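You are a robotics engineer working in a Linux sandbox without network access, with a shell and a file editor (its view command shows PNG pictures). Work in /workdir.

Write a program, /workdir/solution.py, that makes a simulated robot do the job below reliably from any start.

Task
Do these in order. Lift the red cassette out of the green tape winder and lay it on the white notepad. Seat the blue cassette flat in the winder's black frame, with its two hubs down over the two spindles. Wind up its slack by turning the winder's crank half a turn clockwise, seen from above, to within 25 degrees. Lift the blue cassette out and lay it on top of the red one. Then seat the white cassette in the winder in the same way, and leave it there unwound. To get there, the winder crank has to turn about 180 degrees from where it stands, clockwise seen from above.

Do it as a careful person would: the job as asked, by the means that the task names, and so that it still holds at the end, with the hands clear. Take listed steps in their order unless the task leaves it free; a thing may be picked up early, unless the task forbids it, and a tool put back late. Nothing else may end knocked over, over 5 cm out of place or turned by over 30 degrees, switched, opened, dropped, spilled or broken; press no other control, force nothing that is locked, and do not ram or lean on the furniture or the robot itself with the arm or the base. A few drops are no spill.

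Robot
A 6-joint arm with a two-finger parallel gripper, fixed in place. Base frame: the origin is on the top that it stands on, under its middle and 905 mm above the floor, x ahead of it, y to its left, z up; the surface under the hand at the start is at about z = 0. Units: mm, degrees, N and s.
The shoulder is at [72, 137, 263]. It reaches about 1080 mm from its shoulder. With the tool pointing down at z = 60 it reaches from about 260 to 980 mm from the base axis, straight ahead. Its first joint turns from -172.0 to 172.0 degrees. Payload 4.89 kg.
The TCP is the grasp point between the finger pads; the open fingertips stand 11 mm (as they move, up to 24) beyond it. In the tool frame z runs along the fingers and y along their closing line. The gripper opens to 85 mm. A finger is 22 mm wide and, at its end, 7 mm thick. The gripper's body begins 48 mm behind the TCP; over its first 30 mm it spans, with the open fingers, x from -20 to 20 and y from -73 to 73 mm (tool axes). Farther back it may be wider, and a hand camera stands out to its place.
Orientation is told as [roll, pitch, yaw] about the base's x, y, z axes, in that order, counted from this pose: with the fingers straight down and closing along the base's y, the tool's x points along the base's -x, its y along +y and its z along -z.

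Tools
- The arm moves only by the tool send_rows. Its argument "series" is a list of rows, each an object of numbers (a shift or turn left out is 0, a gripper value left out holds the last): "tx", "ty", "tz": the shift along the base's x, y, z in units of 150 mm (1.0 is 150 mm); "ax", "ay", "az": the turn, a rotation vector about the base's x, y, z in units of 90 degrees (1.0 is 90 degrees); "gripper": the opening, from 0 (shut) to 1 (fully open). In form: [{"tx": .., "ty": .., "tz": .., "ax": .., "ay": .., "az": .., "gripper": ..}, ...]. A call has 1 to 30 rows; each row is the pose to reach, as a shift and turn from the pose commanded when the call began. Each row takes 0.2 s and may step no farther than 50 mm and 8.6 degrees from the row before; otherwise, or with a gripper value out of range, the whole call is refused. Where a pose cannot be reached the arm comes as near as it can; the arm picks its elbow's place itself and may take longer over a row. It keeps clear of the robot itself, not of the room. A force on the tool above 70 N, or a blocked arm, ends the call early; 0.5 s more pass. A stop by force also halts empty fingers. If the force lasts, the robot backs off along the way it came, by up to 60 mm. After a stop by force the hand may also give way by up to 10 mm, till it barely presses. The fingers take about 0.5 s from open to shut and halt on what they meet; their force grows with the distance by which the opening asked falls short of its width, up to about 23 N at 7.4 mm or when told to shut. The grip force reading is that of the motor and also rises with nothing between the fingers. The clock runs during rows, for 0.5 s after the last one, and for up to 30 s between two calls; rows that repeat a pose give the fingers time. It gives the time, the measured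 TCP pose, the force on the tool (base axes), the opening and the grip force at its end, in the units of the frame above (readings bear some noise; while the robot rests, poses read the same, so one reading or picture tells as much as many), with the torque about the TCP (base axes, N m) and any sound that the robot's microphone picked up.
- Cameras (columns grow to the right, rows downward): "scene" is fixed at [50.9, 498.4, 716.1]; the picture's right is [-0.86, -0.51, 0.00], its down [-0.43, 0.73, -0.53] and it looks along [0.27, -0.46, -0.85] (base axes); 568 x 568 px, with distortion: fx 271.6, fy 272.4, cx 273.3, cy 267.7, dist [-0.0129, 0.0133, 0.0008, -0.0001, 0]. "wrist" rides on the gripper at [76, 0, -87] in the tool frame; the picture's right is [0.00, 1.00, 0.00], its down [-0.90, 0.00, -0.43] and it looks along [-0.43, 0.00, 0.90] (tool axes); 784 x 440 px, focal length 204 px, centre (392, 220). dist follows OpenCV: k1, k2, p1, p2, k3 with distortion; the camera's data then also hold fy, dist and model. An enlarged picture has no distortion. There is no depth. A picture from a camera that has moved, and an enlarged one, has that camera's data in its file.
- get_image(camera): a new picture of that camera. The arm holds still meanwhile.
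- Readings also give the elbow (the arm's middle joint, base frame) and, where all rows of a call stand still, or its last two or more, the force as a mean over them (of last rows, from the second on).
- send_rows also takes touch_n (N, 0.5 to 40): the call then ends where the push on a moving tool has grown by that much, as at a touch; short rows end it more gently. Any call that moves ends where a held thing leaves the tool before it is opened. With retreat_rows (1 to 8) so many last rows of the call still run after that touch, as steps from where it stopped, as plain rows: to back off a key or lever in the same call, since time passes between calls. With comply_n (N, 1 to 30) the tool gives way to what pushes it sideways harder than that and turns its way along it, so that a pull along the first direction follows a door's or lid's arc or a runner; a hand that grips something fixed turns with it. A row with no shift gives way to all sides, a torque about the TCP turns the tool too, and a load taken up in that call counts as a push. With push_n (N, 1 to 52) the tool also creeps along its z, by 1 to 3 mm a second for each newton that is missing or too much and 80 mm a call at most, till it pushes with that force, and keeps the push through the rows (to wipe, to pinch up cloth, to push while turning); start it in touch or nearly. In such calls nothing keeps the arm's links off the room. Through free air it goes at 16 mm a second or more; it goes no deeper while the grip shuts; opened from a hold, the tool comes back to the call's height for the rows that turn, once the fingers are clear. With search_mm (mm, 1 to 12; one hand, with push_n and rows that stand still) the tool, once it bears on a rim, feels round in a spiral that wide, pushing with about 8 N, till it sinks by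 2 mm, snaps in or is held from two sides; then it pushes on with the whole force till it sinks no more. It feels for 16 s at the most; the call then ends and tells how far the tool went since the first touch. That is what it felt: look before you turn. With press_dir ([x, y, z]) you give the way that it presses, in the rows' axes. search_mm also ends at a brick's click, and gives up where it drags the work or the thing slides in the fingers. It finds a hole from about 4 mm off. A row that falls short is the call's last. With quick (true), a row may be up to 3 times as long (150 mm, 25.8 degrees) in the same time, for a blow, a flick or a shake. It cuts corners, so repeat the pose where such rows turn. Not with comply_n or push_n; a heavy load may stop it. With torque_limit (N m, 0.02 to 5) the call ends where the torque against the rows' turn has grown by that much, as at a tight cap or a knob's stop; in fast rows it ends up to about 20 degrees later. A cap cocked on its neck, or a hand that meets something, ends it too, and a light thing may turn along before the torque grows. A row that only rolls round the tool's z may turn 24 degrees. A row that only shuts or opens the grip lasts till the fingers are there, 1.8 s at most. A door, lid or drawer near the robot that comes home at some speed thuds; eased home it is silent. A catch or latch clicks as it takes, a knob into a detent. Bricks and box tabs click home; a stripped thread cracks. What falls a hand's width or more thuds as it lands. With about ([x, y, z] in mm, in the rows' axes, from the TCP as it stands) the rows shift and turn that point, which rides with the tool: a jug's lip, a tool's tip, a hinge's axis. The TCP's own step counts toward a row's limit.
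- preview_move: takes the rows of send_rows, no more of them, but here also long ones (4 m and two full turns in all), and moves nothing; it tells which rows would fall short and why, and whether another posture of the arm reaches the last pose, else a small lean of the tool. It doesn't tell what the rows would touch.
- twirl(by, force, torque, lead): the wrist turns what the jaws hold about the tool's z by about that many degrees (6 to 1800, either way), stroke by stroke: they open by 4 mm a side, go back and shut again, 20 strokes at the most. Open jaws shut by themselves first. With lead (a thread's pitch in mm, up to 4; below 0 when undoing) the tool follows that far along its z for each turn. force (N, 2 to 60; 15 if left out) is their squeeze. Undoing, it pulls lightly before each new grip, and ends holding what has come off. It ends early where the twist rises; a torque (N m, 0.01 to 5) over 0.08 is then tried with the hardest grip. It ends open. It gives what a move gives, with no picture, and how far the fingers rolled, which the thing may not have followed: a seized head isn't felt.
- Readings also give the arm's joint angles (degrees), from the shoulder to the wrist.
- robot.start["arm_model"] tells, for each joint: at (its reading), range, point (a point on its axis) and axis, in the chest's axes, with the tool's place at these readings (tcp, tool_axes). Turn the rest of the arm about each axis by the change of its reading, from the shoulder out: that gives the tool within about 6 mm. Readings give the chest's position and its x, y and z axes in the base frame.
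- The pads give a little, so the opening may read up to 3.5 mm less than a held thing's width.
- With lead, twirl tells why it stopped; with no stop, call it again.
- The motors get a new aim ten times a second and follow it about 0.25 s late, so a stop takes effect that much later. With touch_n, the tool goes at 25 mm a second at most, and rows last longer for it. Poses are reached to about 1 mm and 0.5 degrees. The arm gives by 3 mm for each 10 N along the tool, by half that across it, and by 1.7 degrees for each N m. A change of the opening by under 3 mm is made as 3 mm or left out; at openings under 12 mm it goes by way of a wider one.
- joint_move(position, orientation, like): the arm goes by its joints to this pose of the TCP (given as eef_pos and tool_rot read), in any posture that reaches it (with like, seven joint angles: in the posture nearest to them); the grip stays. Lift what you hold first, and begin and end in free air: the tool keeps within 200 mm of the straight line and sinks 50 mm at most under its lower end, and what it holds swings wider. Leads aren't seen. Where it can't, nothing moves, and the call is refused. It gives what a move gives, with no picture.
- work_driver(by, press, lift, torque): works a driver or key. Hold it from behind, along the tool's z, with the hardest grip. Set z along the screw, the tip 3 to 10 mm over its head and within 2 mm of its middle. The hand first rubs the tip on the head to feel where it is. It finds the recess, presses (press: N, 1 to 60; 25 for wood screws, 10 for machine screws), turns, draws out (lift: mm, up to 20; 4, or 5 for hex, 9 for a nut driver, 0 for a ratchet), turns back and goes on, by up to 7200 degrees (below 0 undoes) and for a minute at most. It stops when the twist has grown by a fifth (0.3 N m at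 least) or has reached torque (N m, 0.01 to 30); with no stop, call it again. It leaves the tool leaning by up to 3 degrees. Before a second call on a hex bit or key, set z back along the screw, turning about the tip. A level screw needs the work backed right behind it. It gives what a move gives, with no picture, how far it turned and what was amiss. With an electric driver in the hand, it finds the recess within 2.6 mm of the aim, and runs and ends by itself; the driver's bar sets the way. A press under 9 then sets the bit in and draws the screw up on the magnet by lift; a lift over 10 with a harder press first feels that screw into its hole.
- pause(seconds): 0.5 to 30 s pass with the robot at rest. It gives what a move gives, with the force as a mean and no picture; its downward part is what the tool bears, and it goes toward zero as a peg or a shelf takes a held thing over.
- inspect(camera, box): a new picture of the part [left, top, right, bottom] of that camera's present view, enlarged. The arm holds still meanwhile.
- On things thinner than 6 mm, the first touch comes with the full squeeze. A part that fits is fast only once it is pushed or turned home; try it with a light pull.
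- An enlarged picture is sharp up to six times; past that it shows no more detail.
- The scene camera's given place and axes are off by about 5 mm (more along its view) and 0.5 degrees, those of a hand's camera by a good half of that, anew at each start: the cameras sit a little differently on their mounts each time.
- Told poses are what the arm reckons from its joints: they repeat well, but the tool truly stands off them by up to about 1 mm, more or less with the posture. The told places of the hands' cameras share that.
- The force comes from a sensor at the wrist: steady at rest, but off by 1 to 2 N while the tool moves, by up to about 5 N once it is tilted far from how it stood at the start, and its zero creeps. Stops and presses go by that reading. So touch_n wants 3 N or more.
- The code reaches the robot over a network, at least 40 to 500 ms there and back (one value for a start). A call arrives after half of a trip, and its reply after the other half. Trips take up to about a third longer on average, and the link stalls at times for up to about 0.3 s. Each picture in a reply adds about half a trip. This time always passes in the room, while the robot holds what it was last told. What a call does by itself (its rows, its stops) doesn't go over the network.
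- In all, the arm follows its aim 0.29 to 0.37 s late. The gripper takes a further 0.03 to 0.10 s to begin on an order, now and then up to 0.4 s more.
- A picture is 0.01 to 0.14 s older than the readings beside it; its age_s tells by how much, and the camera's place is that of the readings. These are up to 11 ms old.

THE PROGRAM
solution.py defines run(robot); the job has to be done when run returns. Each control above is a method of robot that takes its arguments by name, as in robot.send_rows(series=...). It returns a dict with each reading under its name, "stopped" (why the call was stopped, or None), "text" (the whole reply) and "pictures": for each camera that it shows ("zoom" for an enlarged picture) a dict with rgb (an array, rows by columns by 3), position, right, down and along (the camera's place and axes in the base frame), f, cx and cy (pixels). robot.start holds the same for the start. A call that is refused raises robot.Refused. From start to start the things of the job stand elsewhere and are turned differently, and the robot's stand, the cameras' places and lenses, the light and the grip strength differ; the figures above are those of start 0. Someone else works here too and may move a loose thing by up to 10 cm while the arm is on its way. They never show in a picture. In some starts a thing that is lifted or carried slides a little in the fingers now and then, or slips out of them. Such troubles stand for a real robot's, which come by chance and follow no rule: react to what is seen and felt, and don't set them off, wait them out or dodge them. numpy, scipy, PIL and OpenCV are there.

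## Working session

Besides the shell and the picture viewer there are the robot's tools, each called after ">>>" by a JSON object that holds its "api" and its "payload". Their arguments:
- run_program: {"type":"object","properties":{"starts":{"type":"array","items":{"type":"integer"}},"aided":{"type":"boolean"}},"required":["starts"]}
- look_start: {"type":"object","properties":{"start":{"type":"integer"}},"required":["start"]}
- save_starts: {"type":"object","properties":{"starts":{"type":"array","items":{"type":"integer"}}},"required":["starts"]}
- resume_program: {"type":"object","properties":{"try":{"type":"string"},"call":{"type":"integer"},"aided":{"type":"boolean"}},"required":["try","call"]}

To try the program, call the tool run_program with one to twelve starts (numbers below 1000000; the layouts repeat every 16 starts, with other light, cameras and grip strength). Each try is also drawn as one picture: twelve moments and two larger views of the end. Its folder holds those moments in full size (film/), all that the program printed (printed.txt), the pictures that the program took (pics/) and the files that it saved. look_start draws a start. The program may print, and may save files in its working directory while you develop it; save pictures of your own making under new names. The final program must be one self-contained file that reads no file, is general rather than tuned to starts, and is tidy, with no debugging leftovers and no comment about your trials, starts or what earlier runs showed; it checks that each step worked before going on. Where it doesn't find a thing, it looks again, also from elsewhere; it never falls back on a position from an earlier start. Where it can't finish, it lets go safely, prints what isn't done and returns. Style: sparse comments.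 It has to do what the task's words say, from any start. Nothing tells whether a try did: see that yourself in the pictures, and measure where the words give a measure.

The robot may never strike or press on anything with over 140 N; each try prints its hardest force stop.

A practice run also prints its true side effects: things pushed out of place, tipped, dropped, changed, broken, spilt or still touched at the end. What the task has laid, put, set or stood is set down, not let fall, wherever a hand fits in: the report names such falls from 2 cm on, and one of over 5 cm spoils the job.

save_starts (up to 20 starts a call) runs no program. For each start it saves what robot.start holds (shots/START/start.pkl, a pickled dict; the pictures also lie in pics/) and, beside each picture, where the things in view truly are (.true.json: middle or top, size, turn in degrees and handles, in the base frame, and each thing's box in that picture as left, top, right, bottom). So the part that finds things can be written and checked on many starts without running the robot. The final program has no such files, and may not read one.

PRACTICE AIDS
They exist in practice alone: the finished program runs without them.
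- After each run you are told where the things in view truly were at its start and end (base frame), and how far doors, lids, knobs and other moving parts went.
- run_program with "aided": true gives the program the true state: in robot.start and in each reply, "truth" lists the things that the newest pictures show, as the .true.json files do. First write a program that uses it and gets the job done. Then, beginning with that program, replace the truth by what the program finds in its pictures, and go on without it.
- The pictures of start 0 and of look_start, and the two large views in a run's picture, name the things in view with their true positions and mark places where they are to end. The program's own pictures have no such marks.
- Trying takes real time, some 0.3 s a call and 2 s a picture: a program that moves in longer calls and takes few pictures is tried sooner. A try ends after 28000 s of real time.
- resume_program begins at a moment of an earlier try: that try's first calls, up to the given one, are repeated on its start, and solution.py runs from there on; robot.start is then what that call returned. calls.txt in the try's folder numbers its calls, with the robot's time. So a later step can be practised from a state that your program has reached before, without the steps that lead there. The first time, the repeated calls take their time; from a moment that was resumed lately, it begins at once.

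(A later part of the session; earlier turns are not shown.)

>>> {"api": "run_program", "payload": {"starts": [3200,3201,3202,3203,3204,3205,3206,3207,3208,3209,3210,3211], "aided": false}}

```text
start 3200: the program ran to its end; ended at 247 s after 124 calls; force stops 0; side effects: none; picture: runs/029_start3200/film.png
truly, at the start (base frame, mm): cassette middle [520.0, -200.0, 45.0], turned 180.0 degrees; notepad middle [335.0, 51.0, 8.0], turned -21.0 degrees; cassette middle [555.0, 32.0, 5.0], turned 39.0 degrees; winder tape well top [520.0, -200.0, 40.0], turned 180.0 degrees; winder crank middle [515.0, -110.0, 47.0], turned to 0.0 degrees (shut 0.0, open 360.0); cassette middle [748.0, 73.0, 5.0], turned 109.0 degrees; tape winder middle [520.0, -150.0, 24.0], turned 180.0 degrees
truly, at the end (base frame, mm): cassette middle [335.0, 50.0, 21.0], turned 159.0 degrees; notepad middle [335.0, 51.0, 8.0], turned -21.0 degrees; cassette middle [335.0, 50.0, 30.0], turned 159.0 degrees; winder tape well top [520.0, -200.0, 40.0], turned 180.0 degrees; winder crank middle [524.0, -110.0, 47.0], turned to 178.6 degrees (shut 0.0, open 360.0); cassette middle [520.0, -200.0, 45.0], turned 180.0 degrees; tape winder middle [520.0, -150.0, 24.0], turned 180.0 degrees; mixer mute switch middle [535.0, -391.0, 146.0], turned to -0.0 degrees (shut 0.0, open 48.0); mixer phones knob middle [538.0, -430.0, 182.0], turned to 67.5 degrees (shut 0.0, open 270.0); mixer echo knob middle [502.0, -430.0, 182.0], turned to 0.0 degrees (shut 0.0, open 270.0); mixer power switch middle [385.0, -380.0, 134.0], turned to -0.0 degrees (shut 0.0, open 48.0); mixer bass knob middle [574.0, -430.0, 182.0], turned to 135.0 degrees (shut 0.0, open 270.0); mixer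 treble knob middle [466.0, -430.0, 182.0], turned to 135.0 degrees (shut 0.0, open 270.0); furry microphone cover middle [580.0, -349.0, 21.0]; mixer looper knob middle [610.0, -430.0, 182.0], turned to 0.0 degrees (shut 0.0, open 270.0); mixer master knob middle [395.0, -427.0, 179.0], turned to 0.0 degrees (shut 0.0, open 270.0)
truly, parts that move: winder crank turns from 0 (shut) to 360 (open) degrees: 0 at the start, -1.5 to 178.6 on the way, 178.6 at the end; mixer mute switch turns from 0 (shut) to 48 (open) degrees: -0 at the start, -0 to -0 on the way, -0 at the end; mixer power switch turns from 0 (shut) to 48 (open) degrees: -0 at the start, -0 to -0 on the way, -0 at the end; mixer echo knob turns from 0 (shut) to 270 (open) degrees: 0 at the start, 0 to 0 on the way, 0 at the end; mixer phones knob turns from 0 (shut) to 270 (open) degrees: 67.5 at the start, 67.5 to 67.5 on the way, 67.5 at the end; mixer treble knob turns from 0 (shut) to 270 (open) degrees: 135 at the start, 135 to 135 on the way, 135 at the end; mixer bass knob turns from 0 (shut) to 270 (open) degrees: 135 at the start, 135 to 135 on the way, 135 at the end; mixer looper knob turns from 0 (shut) to 270 (open) degrees: 0 at the start, 0 to 0 on the way, 0 at the end
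All steps are done.

start 3201: the program ran to its end; ended at 248 s after 122 calls; force stops 0; side effects: none; picture: runs/029_start3201/film.png
truly, at the start (base frame, mm): cassette middle [520.0, -200.0, 45.0], turned 180.0 degrees; notepad middle [350.0, 65.0, 8.0], turned -136.0 degrees; cassette middle [533.0, 62.0, 5.0], turned 70.0 degrees; winder tape well top [520.0, -200.0, 40.0], turned 180.0 degrees; winder crank middle [515.0, -110.0, 47.0], turned to 0.0 degrees (shut 0.0, open 360.0); cassette middle [781.0, 78.0, 5.0], turned 11.0 degrees
truly, at the end (base frame, mm): cassette middle [351.0, 65.0, 21.0], turned -136.0 degrees; notepad middle [350.0, 65.0, 8.0], turned -136.0 degrees; cassette middle [351.0, 65.0, 30.0], turned -136.0 degrees; winder tape well top [520.0, -200.0, 40.0], turned -180.0 degrees; winder crank middle [524.0, -110.0, 47.0], turned to 177.0 degrees (shut 0.0, open 360.0); cassette middle [520.0, -199.0, 45.0], turned -180.0 degrees; tape winder middle [520.0, -150.0, 24.0], turned -180.0 degrees; mixer mute switch middle [535.0, -391.0, 146.0], turned to -0.0 degrees (shut 0.0, open 48.0); mixer echo knob middle [502.0, -430.0, 182.0], turned to 0.0 degrees (shut 0.0, open 270.0); mixer power switch middle [385.0, -380.0, 134.0], turned to -0.0 degrees (shut 0.0, open 48.0); mixer treble knob middle [466.0, -430.0, 182.0], turned to 135.0 degrees (shut 0.0, open 270.0); furry microphone cover middle [580.0, -349.0, 21.0]; mixer master knob middle [395.0, -427.0, 179.0], turned to 0.0 degrees (shut 0.0, open 270.0); red patch lead middle [694.0, -341.0, 2.0]; desk mixer middle [585.0, -470.0, 130.0], turned -180.0 degrees; wooden block middle [400.0, -470.0, 34.0], turned 180.0 degrees
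truly, parts that move: winder crank turns from 0 (shut) to 360 (open) degrees: 0 at the start, -1.6 to 177 on the way, 177 at the end; mixer master knob turns from 0 (shut) to 270 (open) degrees: 0 at the start, 0 to 0 on the way, 0 at the end; mixer drums knob turns from 0 (shut) to 270 (open) degrees: 0 at the start, 0 to 0 on the way, 0 at the end; mixer synth knob turns from 0 (shut) to 270 (open) degrees: 0 at the start, 0 to 0 on the way, 0 at the end; mixer laptop knob turns from 0 (shut) to 270 (open) degrees: 0 at the start, 0 to 0 on the way, 0 at the end; chair seat turns from 0 (shut) to 360 (open) degrees: -0 at the start, -0 to -0 on the way, -0 at the end; mixer mute switch turns from 0 (shut) to 48 (open) degrees: -0 at the start, -0 to -0 on the way, -0 at the end; mixer echo knob turns from 0 (shut) to 270 (open) degrees: 0 at the start, 0 to 0 on the way, 0 at the end
All steps are done.

start 3202: the program ran to its end; ended at 273 s after 124 calls; force stops 0; side effects: none; picture: runs/029_start3202/film.png
truly, at the start (base frame, mm): cassette middle [520.0, -200.0, 45.0], turned 180.0 degrees; notepad middle [310.0, 89.0, 8.0], turned 139.0 degrees; cassette middle [496.0, 19.0, 5.0], turned -83.0 degrees; winder tape well top [520.0, -200.0, 40.0], turned 180.0 degrees; winder crank middle [515.0, -110.0, 47.0], turned to 0.0 degrees (shut 0.0, open 360.0); cassette middle [679.0, 28.0, 5.0], turned -91.0 degrees; mixer master knob middle [395.0, -427.0, 179.0], turned to 0.0 degrees (shut 0.0, open 270.0); mixer power switch middle [385.0, -380.0, 134.0], turned to -0.0 degrees (shut 0.0, open 48.0); mixer treble knob middle [466.0, -430.0, 182.0], turned to 135.0 degrees (shut 0.0, open 270.0); monitor screen middle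 [190.0, -464.0, 436.0], turned to -0.0 degrees (shut 0.0, open 15.0); mixer echo knob middle [502.0, -430.0, 182.0], turned to 0.0 degrees (shut 0.0, open 270.0); card reader middle [180.0, -380.0, 20.0], turned -180.0 degrees; card reader copy button middle [140.0, -362.0, 31.0], slid to -0.0 (shut 0.0, open 4.0); wooden block middle [400.0, -470.0, 34.0], turned 180.0 degrees; mixer mute switch middle [535.0, -391.0, 146.0], turned to -0.0 degrees (shut 0.0, open 48.0); computer keyboard middle [215.0, -200.0, 13.0], turned 180.0 degrees
truly, at the end (base frame, mm): cassette middle [309.0, 89.0, 21.0], turned 140.0 degrees; notepad middle [310.0, 89.0, 8.0], turned 139.0 degrees; cassette middle [309.0, 88.0, 30.0], turned 140.0 degrees; winder tape well top [520.0, -200.0, 40.0], turned 180.0 degrees; winder crank middle [524.0, -110.0, 47.0], turned to 178.7 degrees (shut 0.0, open 360.0); cassette middle [520.0, -200.0, 45.0], turned 180.0 degrees; tape winder middle [520.0, -150.0, 24.0], turned 180.0 degrees; mixer mute switch middle [535.0, -391.0, 146.0], turned to -0.0 degrees (shut 0.0, open 48.0); mixer echo knob middle [502.0, -430.0, 182.0], turned to 0.0 degrees (shut 0.0, open 270.0); mixer phones knob middle [538.0, -430.0, 182.0], turned to 67.5 degrees (shut 0.0, open 270.0); mixer power switch middle [385.0, -380.0, 134.0], turned to -0.0 degrees (shut 0.0, open 48.0); mixer treble knob middle [466.0, -430.0, 182.0], turned to 135.0 degrees (shut 0.0, open 270.0); mixer bass knob middle [574.0, -430.0, 182.0], turned to 135.0 degrees (shut 0.0, open 270.0); furry microphone cover middle [580.0, -349.0, 21.0]; mixer looper knob middle [610.0, -430.0, 182.0], turned to 0.0 degrees (shut 0.0, open 270.0); mixer master knob middle [395.0, -427.0,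 179.0], turned to 0.0 degrees (shut 0.0, open 270.0)
truly, parts that move: winder crank turns from 0 (shut) to 360 (open) degrees: 0 at the start, -2.1 to 178.7 on the way, 178.7 at the end; mixer master knob turns from 0 (shut) to 270 (open) degrees: 0 at the start, 0 to 0 on the way, 0 at the end; mixer power switch turns from 0 (shut) to 48 (open) degrees: -0 at the start, -0 to -0 on the way, -0 at the end; mixer treble knob turns from 0 (shut) to 270 (open) degrees: 135 at the start, 135 to 135 on the way, 135 at the end; monitor screen turns from 0 (shut) to 15 (open) degrees: -0 at the start, -0 to -0 on the way, -0 at the end; mixer echo knob turns from 0 (shut) to 270 (open) degrees: 0 at the start, 0 to 0 on the way, 0 at the end; card reader copy button slides from 0 (shut) to 4 (open) mm: -0 at the start, -0 to -0 on the way, -0 at the end; mixer mute switch turns from 0 (shut) to 48 (open) degrees: -0 at the start, -0 to -0 on the way, -0 at the end
All steps are done.

start 3203: the program ran to its end; ended at 248 s after 124 calls; force stops 0; side effects: none; picture: runs/029_start3203/film.png
truly, at the start (base frame, mm): cassette middle [520.0, -200.0, 45.0], turned 180.0 degrees; notepad middle [287.0, -15.0, 8.0], turned -27.0 degrees; cassette middle [663.0, 91.0, 5.0], turned 128.0 degrees; winder tape well top [520.0, -200.0, 40.0], turned 180.0 degrees; winder crank middle [515.0, -110.0, 47.0], turned to 0.0 degrees (shut 0.0, open 360.0); cassette middle [802.0, 96.0, 5.0], turned -56.0 degrees
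truly, at the end (base frame, mm): cassette middle [287.0, -15.0, 21.0], turned 153.0 degrees; notepad middle [287.0, -15.0, 8.0], turned -27.0 degrees; cassette middle [287.0, -15.0, 30.0], turned 153.0 degrees; winder tape well top [520.0, -200.0, 40.0], turned -180.0 degrees; winder crank middle [524.0, -110.0, 47.0], turned to 178.7 degrees (shut 0.0, open 360.0); cassette middle [520.0, -200.0, 45.0], turned 180.0 degrees; tape winder middle [520.0, -150.0, 24.0], turned -180.0 degrees; mixer mute switch middle [535.0, -391.0, 146.0], turned to -0.0 degrees (shut 0.0, open 48.0); mixer echo knob middle [502.0, -430.0, 182.0], turned to 0.0 degrees (shut 0.0, open 270.0); mixer phones knob middle [538.0, -430.0, 182.0], turned to 67.5 degrees (shut 0.0, open 270.0); mixer power switch middle [385.0, -380.0, 134.0], turned to -0.0 degrees (shut 0.0, open 48.0); mixer treble knob middle [466.0, -430.0, 182.0], turned to 135.0 degrees (shut 0.0, open 270.0); mixer bass knob middle [574.0, -430.0, 182.0], turned to 135.0 degrees (shut 0.0, open 270.0); furry microphone cover middle [580.0, -349.0, 21.0]; mixer looper knob middle [610.0, -430.0, 182.0], turned to 0.0 degrees (shut 0.0, open 270.0); mixer master knob middle [395.0, -427.0, 179.0], turned to 0.0 degrees (shut 0.0, open 270.0)
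truly, parts that move: winder crank turns from 0 (shut) to 360 (open) degrees: 0 at the start, -1.7 to 178.7 on the way, 178.7 at the end; mixer echo knob turns from 0 (shut) to 270 (open) degrees: 0 at the start, 0 to 0 on the way, 0 at the end; mixer phones knob turns from 0 (shut) to 270 (open) degrees: 67.5 at the start, 67.5 to 67.5 on the way, 67.5 at the end; mixer treble knob turns from 0 (shut) to 270 (open) degrees: 135 at the start, 135 to 135 on the way, 135 at the end; mixer bass knob turns from 0 (shut) to 270 (open) degrees: 135 at the start, 135 to 135 on the way, 135 at the end; mixer master knob turns from 0 (shut) to 270 (open) degrees: 0 at the start, 0 to 0 on the way, 0 at the end; mixer drums knob turns from 0 (shut) to 270 (open) degrees: 0 at the start, 0 to 0 on the way, 0 at the end; chair seat turns from 0 (shut) to 360 (open) degrees: -0 at the start, -0 to -0 on the way, -0 at the end
All steps are done.

start 3204: the program ran to its end; ended at 271 s after 136 calls; force stops 0; side effects: none; picture: runs/029_start3204/film.png
truly, at the start (base frame, mm): cassette middle [520.0, -200.0, 45.0], turned 180.0 degrees; notepad middle [244.0, 77.0, 8.0], turned 166.0 degrees; cassette middle [587.0, 111.0, 5.0], turned -8.0 degrees; winder tape well top [520.0, -200.0, 40.0], turned 180.0 degrees; winder crank middle [515.0, -110.0, 47.0], turned to 0.0 degrees (shut 0.0, open 360.0); cassette middle [723.0, 17.0, 5.0], turned -4.0 degrees
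truly, at the end (base frame, mm): cassette middle [244.0, 78.0, 21.0], turned 167.0 degrees; notepad middle [244.0, 77.0, 8.0], turned 166.0 degrees; cassette middle [243.0, 78.0, 30.0], turned 167.0 degrees; winder tape well top [520.0, -200.0, 40.0], turned 180.0 degrees; winder crank middle [524.0, -110.0, 47.0], turned to 179.0 degrees (shut 0.0, open 360.0); cassette middle [520.0, -200.0, 45.0], turned 180.0 degrees; tape winder middle [520.0, -150.0, 24.0], turned 180.0 degrees; mixer mute switch middle [535.0, -391.0, 146.0], turned to -0.0 degrees (shut 0.0, open 48.0); mixer phones knob middle [538.0, -430.0, 182.0], turned to 67.5 degrees (shut 0.0, open 270.0); mixer echo knob middle [502.0, -430.0, 182.0], turned to 0.0 degrees (shut 0.0, open 270.0); mixer power switch middle [385.0, -380.0, 134.0], turned to -0.0 degrees (shut 0.0, open 48.0); mixer bass knob middle [574.0, -430.0, 182.0], turned to 135.0 degrees (shut 0.0, open 270.0); mixer treble knob middle [466.0, -430.0, 182.0], turned to 135.0 degrees (shut 0.0, open 270.0); furry microphone cover middle [580.0, -350.0, 21.0]; mixer looper knob middle [610.0, -430.0, 182.0], turned to 0.0 degrees (shut 0.0, open 270.0); mixer master knob middle [395.0, -427.0, 179.0], turned to 0.0 degrees (shut 0.0, open 270.0)
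truly, parts that move: winder crank turns from 0 (shut) to 360 (open) degrees: 0 at the start, -0.3 to 179 on the way, 179 at the end; mixer echo knob turns from 0 (shut) to 270 (open) degrees: 0 at the start, 0 to 0 on the way, 0 at the end; mixer phones knob turns from 0 (shut) to 270 (open) degrees: 67.5 at the start, 67.5 to 67.5 on the way, 67.5 at the end; mixer treble knob turns from 0 (shut) to 270 (open) degrees: 135 at the start, 135 to 135 on the way, 135 at the end; mixer bass knob turns from 0 (shut) to 270 (open) degrees: 135 at the start, 135 to 135 on the way, 135 at the end; mixer looper knob turns from 0 (shut) to 270 (open) degrees: 0 at the start, 0 to 0 on the way, 0 at the end; mixer master knob turns from 0 (shut) to 270 (open) degrees: 0 at the start, 0 to 0 on the way, 0 at the end; mixer mic knob turns from 0 (shut) to 270 (open) degrees: 0 at the start, 0 to 0 on the way, 0 at the end
red cassette: it slipped out of the fingers
All steps are done.

start 3205: the program ran to its end; ended at 258 s after 126 calls; force stops 0; side effects: none; picture: runs/029_start3205/film.png
truly, at the start (base frame, mm): cassette middle [226.0, -509.0, 45.0], turned 135.0 degrees; notepad middle [308.0, -180.0, 8.0], turned 167.0 degrees; cassette middle [455.0, -315.0, 5.0], turned -22.0 degrees; winder tape well top [226.0, -509.0, 40.0], turned 135.0 degrees; winder crank middle [287.0, -442.0, 47.0], turned to 0.0 degrees (shut 0.0, open 360.0); cassette middle [543.0, -417.0, 5.0], turned 67.0 degrees
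truly, at the end (base frame, mm): cassette middle [307.0, -181.0, 21.0], turned 167.0 degrees; notepad middle [308.0, -180.0, 8.0], turned 167.0 degrees; cassette middle [307.0, -181.0, 30.0], turned 167.0 degrees; winder tape well top [226.0, -509.0, 40.0], turned 135.0 degrees; winder crank middle [293.0, -448.0, 47.0], turned to 177.4 degrees (shut 0.0, open 360.0); cassette middle [226.0, -509.0, 45.0], turned 135.0 degrees; tape winder middle [262.0, -474.0, 24.0], turned 135.0 degrees; mixer mute switch middle [102.0, -654.0, 146.0], turned to -0.0 degrees (shut 0.0, open 48.0); mixer echo knob middle [51.0, -659.0, 182.0], turned to 0.0 degrees (shut 0.0, open 270.0); mixer phones knob middle [77.0, -684.0, 182.0], turned to 67.5 degrees (shut 0.0, open 270.0); mixer power switch middle [3.0, -541.0, 134.0], turned to -0.0 degrees (shut 0.0, open 48.0); mixer treble knob middle [26.0, -633.0, 182.0], turned to 135.0 degrees (shut 0.0, open 270.0); mixer bass knob middle [102.0, -710.0, 182.0], turned to 135.0 degrees (shut 0.0, open 270.0); furry microphone cover middle [163.0, -657.0, 21.0]; mixer looper knob middle [128.0, -735.0, 182.0], turned to 0.0 degrees (shut 0.0, open 270.0); mixer master knob middle [-23.0, -581.0, 179.0], turned to 0.0 degrees (shut 0.0, open 270.0)
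truly, parts that move: winder crank turns from 0 (shut) to 360 (open) degrees: 0 at the start, -1 to 177.4 on the way, 177.4 at the end; mixer mute switch turns from 0 (shut) to 48 (open) degrees: -0 at the start, -0 to -0 on the way, -0 at the end; mixer power switch turns from 0 (shut) to 48 (open) degrees: -0 at the start, -0 to -0 on the way, -0 at the end; mixer echo knob turns from 0 (shut) to 270 (open) degrees: 0 at the start, 0 to 0 on the way, 0 at the end; mixer phones knob turns from 0 (shut) to 270 (open) degrees: 67.5 at the start, 67.5 to 67.5 on the way, 67.5 at the end; mixer treble knob turns from 0 (shut) to 270 (open) degrees: 135 at the start, 135 to 135 on the way, 135 at the end; mixer bass knob turns from 0 (shut) to 270 (open) degrees: 135 at the start, 135 to 135 on the way, 135 at the end; mixer looper knob turns from 0 (shut) to 270 (open) degrees: 0 at the start, 0 to 0 on the way, 0 at the end
All steps are done.

start 3206: the program ran to its end; ended at 263 s after 123 calls; force stops 0; side effects: none; picture: runs/029_start3206/film.png
truly, at the start (base frame, mm): cassette middle [520.0, -200.0, 45.0], turned 180.0 degrees; notepad middle [208.0, 9.0, 8.0], turned -18.0 degrees; cassette middle [479.0, 27.0, 5.0], turned 117.0 degrees; winder tape well top [520.0, -200.0, 40.0], turned 180.0 degrees; winder crank middle [515.0, -110.0, 47.0], turned to 0.0 degrees (shut 0.0, open 360.0); cassette middle [720.0, 34.0, 5.0], turned -74.0 degrees; tape winder middle [520.0, -150.0, 24.0], turned 180.0 degrees
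truly, at the end (base frame, mm): cassette middle [208.0, 8.0, 21.0], turned -178.0 degrees; notepad middle [208.0, 9.0, 8.0], turned -18.0 degrees; cassette middle [208.0, 7.0, 30.0], turned -178.0 degrees; winder tape well top [520.0, -200.0, 40.0], turned 180.0 degrees; winder crank middle [525.0, -110.0, 47.0], turned to 178.0 degrees (shut 0.0, open 360.0); cassette middle [519.0, -200.0, 45.0], turned 180.0 degrees; tape winder middle [520.0, -150.0, 24.0], turned 180.0 degrees; mixer mute switch middle [535.0, -391.0, 146.0], turned to -0.0 degrees (shut 0.0, open 48.0); mixer echo knob middle [502.0, -430.0, 182.0], turned to 0.0 degrees (shut 0.0, open 270.0); mixer phones knob middle [538.0, -430.0, 182.0], turned to 67.5 degrees (shut 0.0, open 270.0); mixer power switch middle [385.0, -380.0, 134.0], turned to -0.0 degrees (shut 0.0, open 48.0); mixer treble knob middle [466.0, -430.0, 182.0], turned to 135.0 degrees (shut 0.0, open 270.0); mixer bass knob middle [574.0, -430.0, 182.0], turned to 135.0 degrees (shut 0.0, open 270.0); furry microphone cover middle [580.0, -350.0, 21.0]; mixer looper knob middle [610.0, -430.0, 182.0], turned to 0.0 degrees (shut 0.0, open 270.0); mixer master knob middle [395.0, -427.0, 179.0], turned to 0.0 degrees (shut 0.0, open 270.0)
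truly, parts that move: winder crank turns from 0 (shut) to 360 (open) degrees: 0 at the start, -0.8 to 178 on the way, 178 at the end; mixer mute switch turns from 0 (shut) to 48 (open) degrees: -0 at the start, -0 to -0 on the way, -0 at the end; mixer power switch turns from 0 (shut) to 48 (open) degrees: -0 at the start, -0 to -0 on the way, -0 at the end; mixer echo knob turns from 0 (shut) to 270 (open) degrees: 0 at the start, 0 to 0 on the way, 0 at the end; mixer phones knob turns from 0 (shut) to 270 (open) degrees: 67.5 at the start, 67.5 to 67.5 on the way, 67.5 at the end; mixer bass knob turns from 0 (shut) to 270 (open) degrees: 135 at the start, 135 to 135 on the way, 135 at the end; mixer looper knob turns from 0 (shut) to 270 (open) degrees: 0 at the start, 0 to 0 on the way, 0 at the end; mixer master knob turns from 0 (shut) to 270 (open) degrees: 0 at the start, 0 to 0 on the way, 0 at the end
All steps are done.

start 3207: the program ran to its end; ended at 308 s after 159 calls; force stops 0; side effects: none; picture: runs/029_start3207/film.png
truly, at the start (base frame, mm): cassette middle [520.0, -200.0, 45.0], turned 180.0 degrees; notepad middle [313.0, 83.0, 8.0], turned -79.0 degrees; cassette middle [595.0, 44.0, 5.0], turned -69.0 degrees; winder tape well top [520.0, -200.0, 40.0], turned 180.0 degrees; winder crank middle [515.0, -110.0, 47.0], turned to 0.0 degrees (shut 0.0, open 360.0); cassette middle [742.0, 45.0, 5.0], turned -169.0 degrees
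truly, at the end (base frame, mm): cassette middle [312.0, 83.0, 21.0], turned -89.0 degrees; notepad middle [313.0, 83.0, 8.0], turned -79.0 degrees; cassette middle [312.0, 83.0, 30.0], turned -89.0 degrees; winder tape well top [519.0, -200.0, 40.0], turned -180.0 degrees; winder crank middle [524.0, -110.0, 47.0], turned to 178.3 degrees (shut 0.0, open 360.0); cassette middle [520.0, -200.0, 45.0], turned -180.0 degrees; tape winder middle [519.0, -150.0, 24.0], turned -180.0 degrees; mixer mute switch middle [535.0, -391.0, 146.0], turned to -0.0 degrees (shut 0.0, open 48.0); mixer echo knob middle [502.0, -430.0, 182.0], turned to 0.0 degrees (shut 0.0, open 270.0); mixer phones knob middle [538.0, -430.0, 182.0], turned to 67.5 degrees (shut 0.0, open 270.0); mixer power switch middle [385.0, -380.0, 134.0], turned to -0.0 degrees (shut 0.0, open 48.0); mixer treble knob middle [466.0, -430.0, 182.0], turned to 135.0 degrees (shut 0.0, open 270.0); mixer bass knob middle [574.0, -430.0, 182.0], turned to 135.0 degrees (shut 0.0, open 270.0); furry microphone cover middle [580.0, -349.0, 21.0]; mixer looper knob middle [610.0, -430.0, 182.0], turned to 0.0 degrees (shut 0.0, open 270.0); mixer master knob middle [395.0, -427.0, 179.0], turned to 0.0 degrees (shut 0.0, open 270.0)
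truly, parts that move: winder crank turns from 0 (shut) to 360 (open) degrees: 0 at the start, -1.2 to 178.3 on the way, 178.3 at the end; mixer mute switch turns from 0 (shut) to 48 (open) degrees: -0 at the start, -0 to -0 on the way, -0 at the end; mixer power switch turns from 0 (shut) to 48 (open) degrees: -0 at the start, -0 to -0 on the way, -0 at the end; mixer phones knob turns from 0 (shut) to 270 (open) degrees: 67.5 at the start, 67.5 to 67.5 on the way, 67.5 at the end; mixer bass knob turns from 0 (shut) to 270 (open) degrees: 135 at the start, 135 to 135 on the way, 135 at the end; mixer looper knob turns from 0 (shut) to 270 (open) degrees: 0 at the start, 0 to 0 on the way, 0 at the end; mixer master knob turns from 0 (shut) to 270 (open) degrees: 0 at the start, 0 to 0 on the way, 0 at the end; mixer mic knob turns from 0 (shut) to 270 (open) degrees: 0 at the start, 0 to 0 on the way, 0 at the end
blue cassette: it slipped out of the fingers
white cassette: it slipped out of the fingers
white cassette: it slipped out of the fingers
All steps are done.

start 3208: the program ran to its end; ended at 268 s after 132 calls; force stops 0; side effects: none; picture: runs/029_start3208/film.png
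truly, at the start (base frame, mm): cassette middle [520.0, -200.0, 45.0], turned 180.0 degrees; notepad middle [287.0, -17.0, 8.0], turned 43.0 degrees; cassette middle [646.0, 18.0, 5.0], turned -108.0 degrees; winder tape well top [520.0, -200.0, 40.0], turned 180.0 degrees; winder crank middle [515.0, -110.0, 47.0], turned to 0.0 degrees (shut 0.0, open 360.0); cassette middle [750.0, 31.0, 5.0], turned -106.0 degrees
truly, at the end (base frame, mm): cassette middle [287.0, -18.0, 21.0], turned -137.0 degrees; notepad middle [287.0, -17.0, 8.0], turned 43.0 degrees; cassette middle [286.0, -17.0, 30.0], turned -137.0 degrees; winder tape well top [520.0, -200.0, 40.0], turned 180.0 degrees; winder crank middle [525.0, -110.0, 47.0], turned to 178.4 degrees (shut 0.0, open 360.0); cassette middle [520.0, -200.0, 45.0], turned 180.0 degrees; tape winder middle [520.0, -150.0, 24.0], turned 180.0 degrees; mixer mute switch middle [535.0, -391.0, 146.0], turned to -0.0 degrees (shut 0.0, open 48.0); mixer echo knob middle [502.0, -430.0, 182.0], turned to 0.0 degrees (shut 0.0, open 270.0); mixer phones knob middle [538.0, -430.0, 182.0], turned to 67.5 degrees (shut 0.0, open 270.0); mixer treble knob middle [466.0, -430.0, 182.0], turned to 135.0 degrees (shut 0.0, open 270.0); mixer bass knob middle [574.0, -430.0, 182.0], turned to 135.0 degrees (shut 0.0, open 270.0); furry microphone cover middle [580.0, -349.0, 21.0]; mixer looper knob middle [610.0, -430.0, 182.0], turned to 0.0 degrees (shut 0.0, open 270.0); mixer mic knob middle [646.0, -430.0, 182.0], turned to 0.0 degrees (shut 0.0, open 270.0); desk mixer middle [585.0, -470.0, 130.0], turned -180.0 degrees
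truly, parts that move: winder crank turns from 0 (shut) to 360 (open) degrees: 0 at the start, -0.2 to 178.4 on the way, 178.4 at the end; mixer echo knob turns from 0 (shut) to 270 (open) degrees: 0 at the start, 0 to 0 on the way, 0 at the end; mixer phones knob turns from 0 (shut) to 270 (open) degrees: 67.5 at the start, 67.5 to 67.5 on the way, 67.5 at the end; mixer treble knob turns from 0 (shut) to 270 (open) degrees: 135 at the start, 135 to 135 on the way, 135 at the end; mixer bass knob turns from 0 (shut) to 270 (open) degrees: 135 at the start, 135 to 135 on the way, 135 at the end; mixer looper knob turns from 0 (shut) to 270 (open) degrees: 0 at the start, 0 to 0 on the way, 0 at the end; mixer master knob turns from 0 (shut) to 270 (open) degrees: 0 at the start, 0 to 0 on the way, 0 at the end; mixer mic knob turns from 0 (shut) to 270 (open) degrees: 0 at the start, 0 to 0 on the way, 0 at the end
white cassette: the fingers did not close on it
All steps are done.

start 3209: the program ran to its end; ended at 333 s after 134 calls; force stops 0; side effects: none; picture: runs/029_start3209/film.png
truly, at the start (base frame, mm): cassette middle [520.0, -200.0, 45.0], turned 180.0 degrees; notepad middle [289.0, 15.0, 8.0], turned 69.0 degrees; cassette middle [565.0, 29.0, 5.0], turned 54.0 degrees; winder tape well top [520.0, -200.0, 40.0], turned 180.0 degrees; winder crank middle [515.0, -110.0, 47.0], turned to 0.0 degrees (shut 0.0, open 360.0); cassette middle [683.0, 6.0, 5.0], turned 84.0 degrees; mixer treble knob middle [466.0, -430.0, 182.0], turned to 135.0 degrees (shut 0.0, open 270.0); mixer master knob middle [395.0, -427.0, 179.0], turned to 0.0 degrees (shut 0.0, open 270.0); mixer echo knob middle [502.0, -430.0, 182.0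], turned to 0.0 degrees (shut 0.0, open 270.0); mixer phones knob middle [538.0, -430.0, 182.0], turned to 67.5 degrees (shut 0.0, open 270.0); mixer power switch middle [385.0, -380.0, 134.0], turned to -0.0 degrees (shut 0.0, open 48.0); mixer mute switch middle [535.0, -391.0, 146.0], turned to -0.0 degrees (shut 0.0, open 48.0); mixer bass knob middle [574.0, -430.0, 182.0], turned to 135.0 degrees (shut 0.0, open 270.0); mixer looper knob middle [610.0, -430.0, 182.0], turned to 0.0 degrees (shut 0.0, open 270.0); mixer mic knob middle [646.0, -430.0, 182.0], turned to 0.0 degrees (shut 0.0, open 270.0); desk mixer middle [585.0, -470.0, 130.0], turned -180.0 degrees
truly, at the end (base frame, mm): cassette middle [289.0, 16.0, 21.0], turned -112.0 degrees; notepad middle [289.0, 15.0, 8.0], turned 69.0 degrees; cassette middle [289.0, 17.0, 30.0], turned -112.0 degrees; winder tape well top [520.0, -200.0, 40.0], turned 180.0 degrees; winder crank middle [525.0, -110.0, 47.0], turned to 179.5 degrees (shut 0.0, open 360.0); cassette middle [520.0, -200.0, 45.0], turned 180.0 degrees; tape winder middle [520.0, -150.0, 24.0], turned 180.0 degrees; mixer mute switch middle [535.0, -391.0, 146.0], turned to -0.0 degrees (shut 0.0, open 48.0); mixer echo knob middle [502.0, -430.0, 182.0], turned to 0.0 degrees (shut 0.0, open 270.0); mixer phones knob middle [538.0, -430.0, 182.0], turned to 67.5 degrees (shut 0.0, open 270.0); mixer power switch middle [385.0, -380.0, 134.0], turned to -0.0 degrees (shut 0.0, open 48.0); mixer treble knob middle [466.0, -430.0, 182.0], turned to 135.0 degrees (shut 0.0, open 270.0); mixer bass knob middle [574.0, -430.0, 182.0], turned to 135.0 degrees (shut 0.0, open 270.0); furry microphone cover middle [580.0, -349.0, 21.0];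 mixer looper knob middle [610.0, -430.0, 182.0], turned to 0.0 degrees (shut 0.0, open 270.0); mixer master knob middle [395.0, -427.0, 179.0], turned to 0.0 degrees (shut 0.0, open 270.0)
truly, parts that move: winder crank turns from 0 (shut) to 360 (open) degrees: 0 at the start, -0.9 to 179.5 on the way, 179.5 at the end; mixer treble knob turns from 0 (shut) to 270 (open) degrees: 135 at the start, 135 to 135 on the way, 135 at the end; mixer master knob turns from 0 (shut) to 270 (open) degrees: 0 at the start, 0 to 0 on the way, 0 at the end; mixer echo knob turns from 0 (shut) to 270 (open) degrees: 0 at the start, 0 to 0 on the way, 0 at the end; mixer phones knob turns from 0 (shut) to 270 (open) degrees: 67.5 at the start, 67.5 to 67.5 on the way, 67.5 at the end; mixer power switch turns from 0 (shut) to 48 (open) degrees: -0 at the start, -0 to -0 on the way, -0 at the end; mixer mute switch turns from 0 (shut) to 48 (open) degrees: -0 at the start, -0 to -0 on the way, -0 at the end; mixer bass knob turns from 0 (shut) to 270 (open) degrees: 135 at the start, 135 to 135 on the way, 135 at the end
blue cassette: something was in the way
All steps are done.

start 3210: the program ran to its end; ended at 311 s after 158 calls; force stops 0; side effects: none; picture: runs/029_start3210/film.png
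truly, at the start (base frame, mm): cassette middle [226.0, -509.0, 45.0], turned 135.0 degrees; notepad middle [216.0, -243.0, 8.0], turned -58.0 degrees; cassette middle [427.0, -280.0, 5.0], turned -108.0 degrees; winder tape well top [226.0, -509.0, 40.0], turned 135.0 degrees; winder crank middle [287.0, -442.0, 47.0], turned to 0.0 degrees (shut 0.0, open 360.0); cassette middle [384.0, -544.0, 5.0], turned 32.0 degrees; mixer master knob middle [-23.0, -581.0, 179.0], turned to 0.0 degrees (shut 0.0, open 270.0); mixer power switch middle [3.0, -541.0, 134.0], turned to -0.0 degrees (shut 0.0, open 48.0); mixer treble knob middle [26.0, -633.0, 182.0], turned to 135.0 degrees (shut 0.0, open 270.0); mixer echo knob middle [51.0, -659.0, 182.0], turned to 0.0 degrees (shut 0.0, open 270.0); monitor screen middle [-193.0, -462.0, 436.0], turned to -0.0 degrees (shut 0.0, open 15.0); mixer phones knob middle [77.0, -684.0, 182.0], turned to 67.5 degrees (shut 0.0, open 270.0); mixer mute switch middle [102.0, -654.0, 146.0], turned to -0.0 degrees (shut 0.0, open 48.0); mixer bass knob middle [102.0, -710.0, 182.0], turned to 135.0 degrees (shut 0.0, open 270.0); mixer looper knob middle [128.0, -735.0, 182.0], turned to 0.0 degrees (shut 0.0, open 270.0); mixer mic knob middle [153.0, -761.0, 182.0], turned to 0.0 degrees (shut 0.0, open 270.0)
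truly, at the end (base frame, mm): cassette middle [217.0, -243.0, 21.0], turned 122.0 degrees; notepad middle [216.0, -243.0, 8.0], turned -58.0 degrees; cassette middle [218.0, -242.0, 30.0], turned 123.0 degrees; winder tape well top [226.0, -509.0, 40.0], turned 135.0 degrees; winder crank middle [293.0, -449.0, 47.0], turned to 179.4 degrees (shut 0.0, open 360.0); cassette middle [226.0, -510.0, 45.0], turned 135.0 degrees; tape winder middle [262.0, -474.0, 24.0], turned 135.0 degrees; mixer mute switch middle [102.0, -654.0, 146.0], turned to -0.0 degrees (shut 0.0, open 48.0); mixer phones knob middle [77.0, -684.0, 182.0], turned to 67.5 degrees (shut 0.0, open 270.0); mixer echo knob middle [51.0, -659.0, 182.0], turned to 0.0 degrees (shut 0.0, open 270.0); mixer power switch middle [3.0, -541.0, 134.0], turned to -0.0 degrees (shut 0.0, open 48.0); mixer bass knob middle [102.0, -710.0, 182.0], turned to 135.0 degrees (shut 0.0, open 270.0); mixer treble knob middle [26.0, -633.0, 182.0], turned to 135.0 degrees (shut 0.0, open 270.0); furry microphone cover middle [163.0, -657.0, 21.0]; mixer looper knob middle [128.0, -735.0, 182.0], turned to 0.0 degrees (shut 0.0, open 270.0); mixer master knob middle [-23.0, -581.0, 179.0], turned to 0.0 degrees (shut 0.0, open 270.0)
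truly, parts that move: winder crank turns from 0 (shut) to 360 (open) degrees: 0 at the start, -0.9 to 179.4 on the way, 179.4 at the end; mixer master knob turns from 0 (shut) to 270 (open) degrees: 0 at the start, 0 to 0 on the way, 0 at the end; mixer power switch turns from 0 (shut) to 48 (open) degrees: -0 at the start, -0 to -0 on the way, -0 at the end; mixer treble knob turns from 0 (shut) to 270 (open) degrees: 135 at the start, 135 to 135 on the way, 135 at the end; mixer echo knob turns from 0 (shut) to 270 (open) degrees: 0 at the start, 0 to 0 on the way, 0 at the end; monitor screen turns from 0 (shut) to 15 (open) degrees: -0 at the start, -0 to -0 on the way, -0 at the end; mixer phones knob turns from 0 (shut) to 270 (open) degrees: 67.5 at the start, 67.5 to 67.5 on the way, 67.5 at the end; mixer mute switch turns from 0 (shut) to 48 (open) degrees: -0 at the start, -0 to -0 on the way, -0 at the end
red cassette: it slipped out of the fingers
blue cassette: it slipped out of the fingers
white cassette: it slipped out of the fingers
All steps are done.

start 3211: the program ran to its end; ended at 234 s after 123 calls; force stops 0; side effects: none; picture: runs/029_start3211/film.png
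truly, at the start (base frame, mm): cassette middle [520.0, -200.0, 45.0], turned 180.0 degrees; notepad middle [268.0, 88.0, 8.0], turned -3.0 degrees; cassette middle [656.0, -110.0, 5.0], turned -91.0 degrees; winder tape well top [520.0, -200.0, 40.0], turned 180.0 degrees; winder crank middle [515.0, -110.0, 47.0], turned to 0.0 degrees (shut 0.0, open 360.0); cassette middle [604.0, 56.0, 5.0], turned -36.0 degrees; monitor screen middle [190.0, -464.0, 436.0], turned to -0.0 degrees (shut 0.0, open 15.0); mixer master knob middle [395.0, -427.0, 179.0], turned to 0.0 degrees (shut 0.0, open 270.0); mixer power switch middle [385.0, -380.0, 134.0], turned to -0.0 degrees (shut 0.0, open 48.0); mixer treble knob middle [466.0, -430.0, 182.0], turned to 135.0 degrees (shut 0.0, open 270.0); mixer echo knob middle [502.0, -430.0, 182.0], turned to 0.0 degrees (shut 0.0, open 270.0); card reader copy button middle [140.0, -362.0, 31.0], slid to -0.0 (shut 0.0, open 4.0); card reader middle [180.0, -380.0, 20.0], turned -180.0 degrees; computer keyboard middle [215.0, -200.0, 13.0], turned 180.0 degrees; mixer phones knob middle [538.0, -430.0, 182.0], turned to 67.5 degrees (shut 0.0, open 270.0); mixer mute switch middle [535.0, -391.0, 146.0], turned to -0.0 degrees (shut 0.0, open 48.0)
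truly, at the end (base frame, mm): cassette middle [268.0, 88.0, 21.0], turned 177.0 degrees; notepad middle [268.0, 88.0, 8.0], turned -3.0 degrees; cassette middle [268.0, 88.0, 30.0], turned 177.0 degrees; winder tape well top [520.0, -200.0, 40.0], turned 180.0 degrees; winder crank middle [525.0, -110.0, 47.0], turned to 177.0 degrees (shut 0.0, open 360.0); cassette middle [520.0, -200.0, 45.0], turned -180.0 degrees; tape winder middle [520.0, -150.0, 24.0], turned 180.0 degrees; mixer mute switch middle [535.0, -391.0, 146.0], turned to -0.0 degrees (shut 0.0, open 48.0); mixer echo knob middle [502.0, -430.0, 182.0], turned to 0.0 degrees (shut 0.0, open 270.0); mixer phones knob middle [538.0, -430.0, 182.0], turned to 67.5 degrees (shut 0.0, open 270.0); mixer treble knob middle [466.0, -430.0, 182.0], turned to 135.0 degrees (shut 0.0, open 270.0); mixer bass knob middle [574.0, -430.0, 182.0], turned to 135.0 degrees (shut 0.0, open 270.0); furry microphone cover middle [580.0, -349.0, 21.0]; mixer looper knob middle [610.0, -430.0, 182.0], turned to 0.0 degrees (shut 0.0, open 270.0); mixer master knob middle [395.0, -427.0, 179.0], turned to 0.0 degrees (shut 0.0, open 270.0); desk mixer middle [585.0, -470.0, 130.0], turned -180.0 degrees
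truly, parts that move: winder crank turns from 0 (shut) to 360 (open) degrees: 0 at the start, -2.2 to 177 on the way, 177 at the end; monitor screen turns from 0 (shut) to 15 (open) degrees: -0 at the start, -0 to -0 on the way, -0 at the end; mixer master knob turns from 0 (shut) to 270 (open) degrees: 0 at the start, 0 to 0 on the way, 0 at the end; mixer power switch turns from 0 (shut) to 48 (open) degrees: -0 at the start, -0 to -0 on the way, -0 at the end; mixer treble knob turns from 0 (shut) to 270 (open) degrees: 135 at the start, 135 to 135 on the way, 135 at the end; mixer echo knob turns from 0 (shut) to 270 (open) degrees: 0 at the start, 0 to 0 on the way, 0 at the end; card reader copy button slides from 0 (shut) to 4 (open) mm: -0 at the start, -0 to -0 on the way, -0 at the end; mixer phones knob turns from 0 (shut) to 270 (open) degrees: 67.5 at the start, 67.5 to 67.5 on the way, 67.5 at the end
All steps are done.
```

```bash
cd /workdir; md5sum solution.py; ls runs | tail -14; ls runs/029_start3209; for s in 3208 3209; do echo == $s; cat runs/029_start$s/printed.txt; done; sed -n 1,140p runs/029_start3209/calls.txt | cut -c1-150 | sed -n 35,70p
```

```text
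76eae60703fca59c8e9cfc7ab7ef6073  solution.py
028_start1614
028_start1615
029_start3200
029_start3201
029_start3202
029_start3203
029_start3204
029_start3205
029_start3206
029_start3207
029_start3208
029_start3209
029_start3210
029_start3211
calls.txt
film
film.png
pics
printed.txt
solution.py
== 3208
white cassette: the fingers did not close on it
All steps are done.
== 3209
blue cassette: something was in the way
All steps are done.
35 92.7 s inspect
36 93.5 s inspect
37 99.0 s send_rows
38 100.6 s send_rows
39 103.2 s send_rows
40 103.7 s inspect
41 105.5 s send_rows
42 108.2 s send_rows
43 108.7 s inspect
44 110.9 s send_rows
45 113.8 s send_rows
46 114.3 s inspect
47 118.6 s send_rows
48 119.1 s inspect
49 121.3 s send_rows
50 126.5 s send_rows
51 128.5 s send_rows
52 131.5 s send_rows
53 133.2 s send_rows
54 133.7 s inspect
55 136.5 s send_rows
56 137.0 s inspect
57 139.1 s send_rows
58 144.3 s send_rows
59 147.1 s send_rows
60 149.2 s send_rows
61 149.8 s inspect
62 157.2 s send_rows
63 164.4 s send_rows
64 166.2 s send_rows
65 166.8 s inspect
66 167.5 s inspect
67 170.0 s send_rows
68 171.6 s send_rows
69 173.3 s send_rows
70 173.8 s inspect
```

View /workdir/runs/029_start3209/film.png

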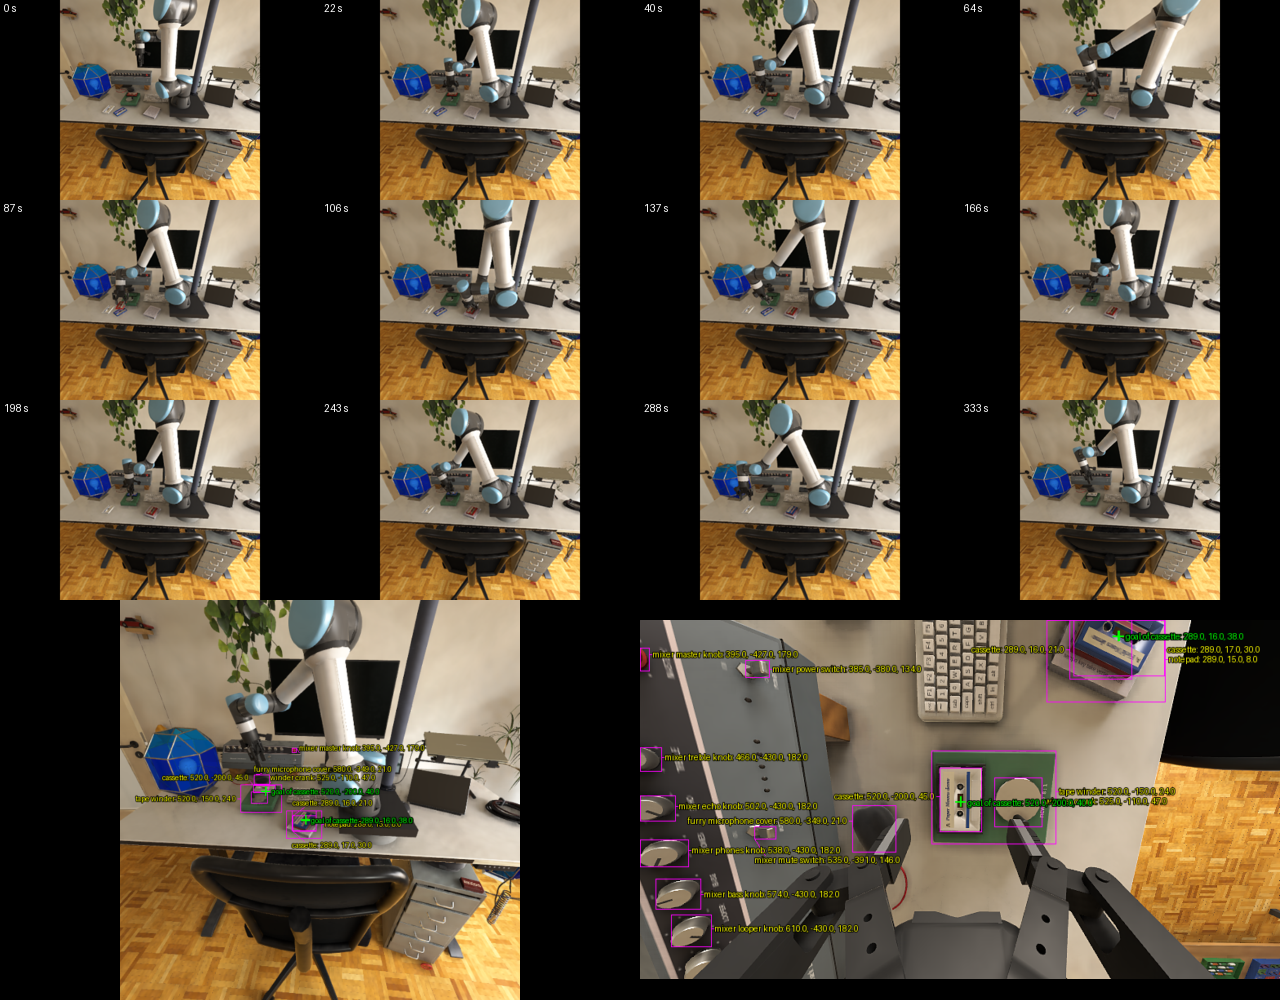

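View /workdir/runs/029_start3210/film.png

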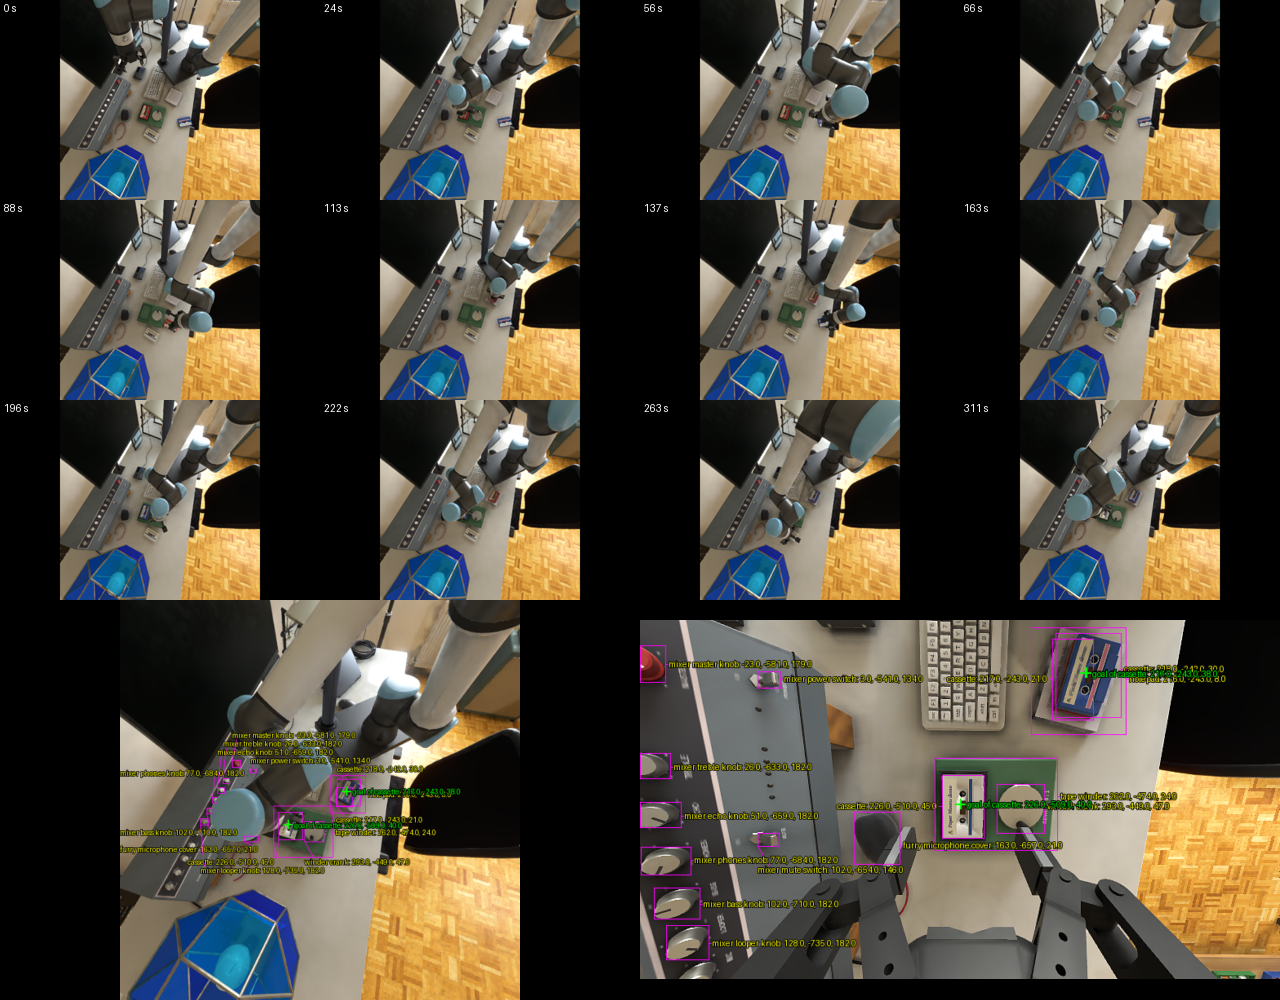

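```bash
cd /workdir; ls runs/029_start3209/pics | grep png | tr '\n' ' '; echo; ls runs/029_start3208/pics | grep png | tr '\n' ' '; echo; sed -n 98,125p runs/029_start3208/calls.txt | tr '\n' ';'; echo; cmp solution.py runs/029_start3200/solution.py && echo same; cat mont.py
```

```text
000_scene.png 000_wrist.png 001_wrist.png 004_zoom.png 008_zoom.png 011_zoom.png 014_zoom.png 020_zoom.png 023_zoom.png 024_wrist.png 025_zoom.png 028_wrist.png 029_zoom.png 032_wrist.png 033_zoom.png 036_zoom.png 043_zoom.png 048_zoom.png 049_zoom.png 054_zoom.png 058_zoom.png 062_zoom.png 064_zoom.png 072_zoom.png 075_zoom.png 081_zoom.png 087_zoom.png 088_zoom.png 092_zoom.png 096_zoom.png 099_zoom.png 102_zoom.png 115_zoom.png 119_zoom.png 125_zoom.png 128_zoom.png 130_zoom.png 134_zoom.png 138_zoom.png 141_zoom.png 145_zoom.png 150_zoom.png 154_zoom.png 155_zoom.png 159_zoom.png 162_zoom.png 166_zoom.png 
000_scene.png 000_wrist.png 001_wrist.png 004_zoom.png 008_zoom.png 011_zoom.png 013_zoom.png 020_zoom.png 022_zoom.png 023_wrist.png 024_zoom.png 027_wrist.png 028_zoom.png 031_wrist.png 032_zoom.png 035_zoom.png 041_zoom.png 045_zoom.png 047_zoom.png 052_zoom.png 056_zoom.png 059_zoom.png 062_zoom.png 068_zoom.png 072_zoom.png 073_zoom.png 078_zoom.png 081_zoom.png 085_zoom.png 087_zoom.png 099_zoom.png 104_zoom.png 110_zoom.png 114_zoom.png 115_zoom.png 119_zoom.png 123_zoom.png 126_zoom.png 128_zoom.png 137_zoom.png 139_zoom.png 145_zoom.png 149_zoom.png 150_zoom.png 154_zoom.png 157_zoom.png 161_zoom.png 
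98 202.8 s inspect;99 204.3 s send_rows;100 207.0 s send_rows;101 207.2 s inspect;102 212.4 s send_rows;103 212.5 s inspect;104 214.3 s send_rows;105 219.1 s send_rows;106 221.7 s send_rows;107 223.7 s send_rows;108 226.2 s send_rows;109 227.6 s send_rows;110 227.9 s inspect;111 229.6 s send_rows;112 229.8 s inspect;113 231.3 s send_rows;114 236.2 s send_rows;115 238.4 s send_rows;116 240.3 s send_rows;117 240.4 s inspect;118 247.4 s send_rows;119 252.1 s send_rows;120 252.3 s inspect;121 252.6 s inspect;122 254.5 s send_rows;123 255.8 s send_rows;124 257.1 s send_rows;125 257.3 s inspect;
same
import sys
from PIL import Image
out=sys.argv[1]; n=int(sys.argv[2]); ims=[Image.open(f).convert('RGB') for f in sys.argv[3:]]
w=max(i.width for i in ims);h=max(i.height for i in ims)
m=Image.new('RGB',(w*n,h*((len(ims)+n-1)//n)))
for i,im in enumerate(ims): m.paste(im,(w*(i%n),h*(i//n)))
m.save(out)
```

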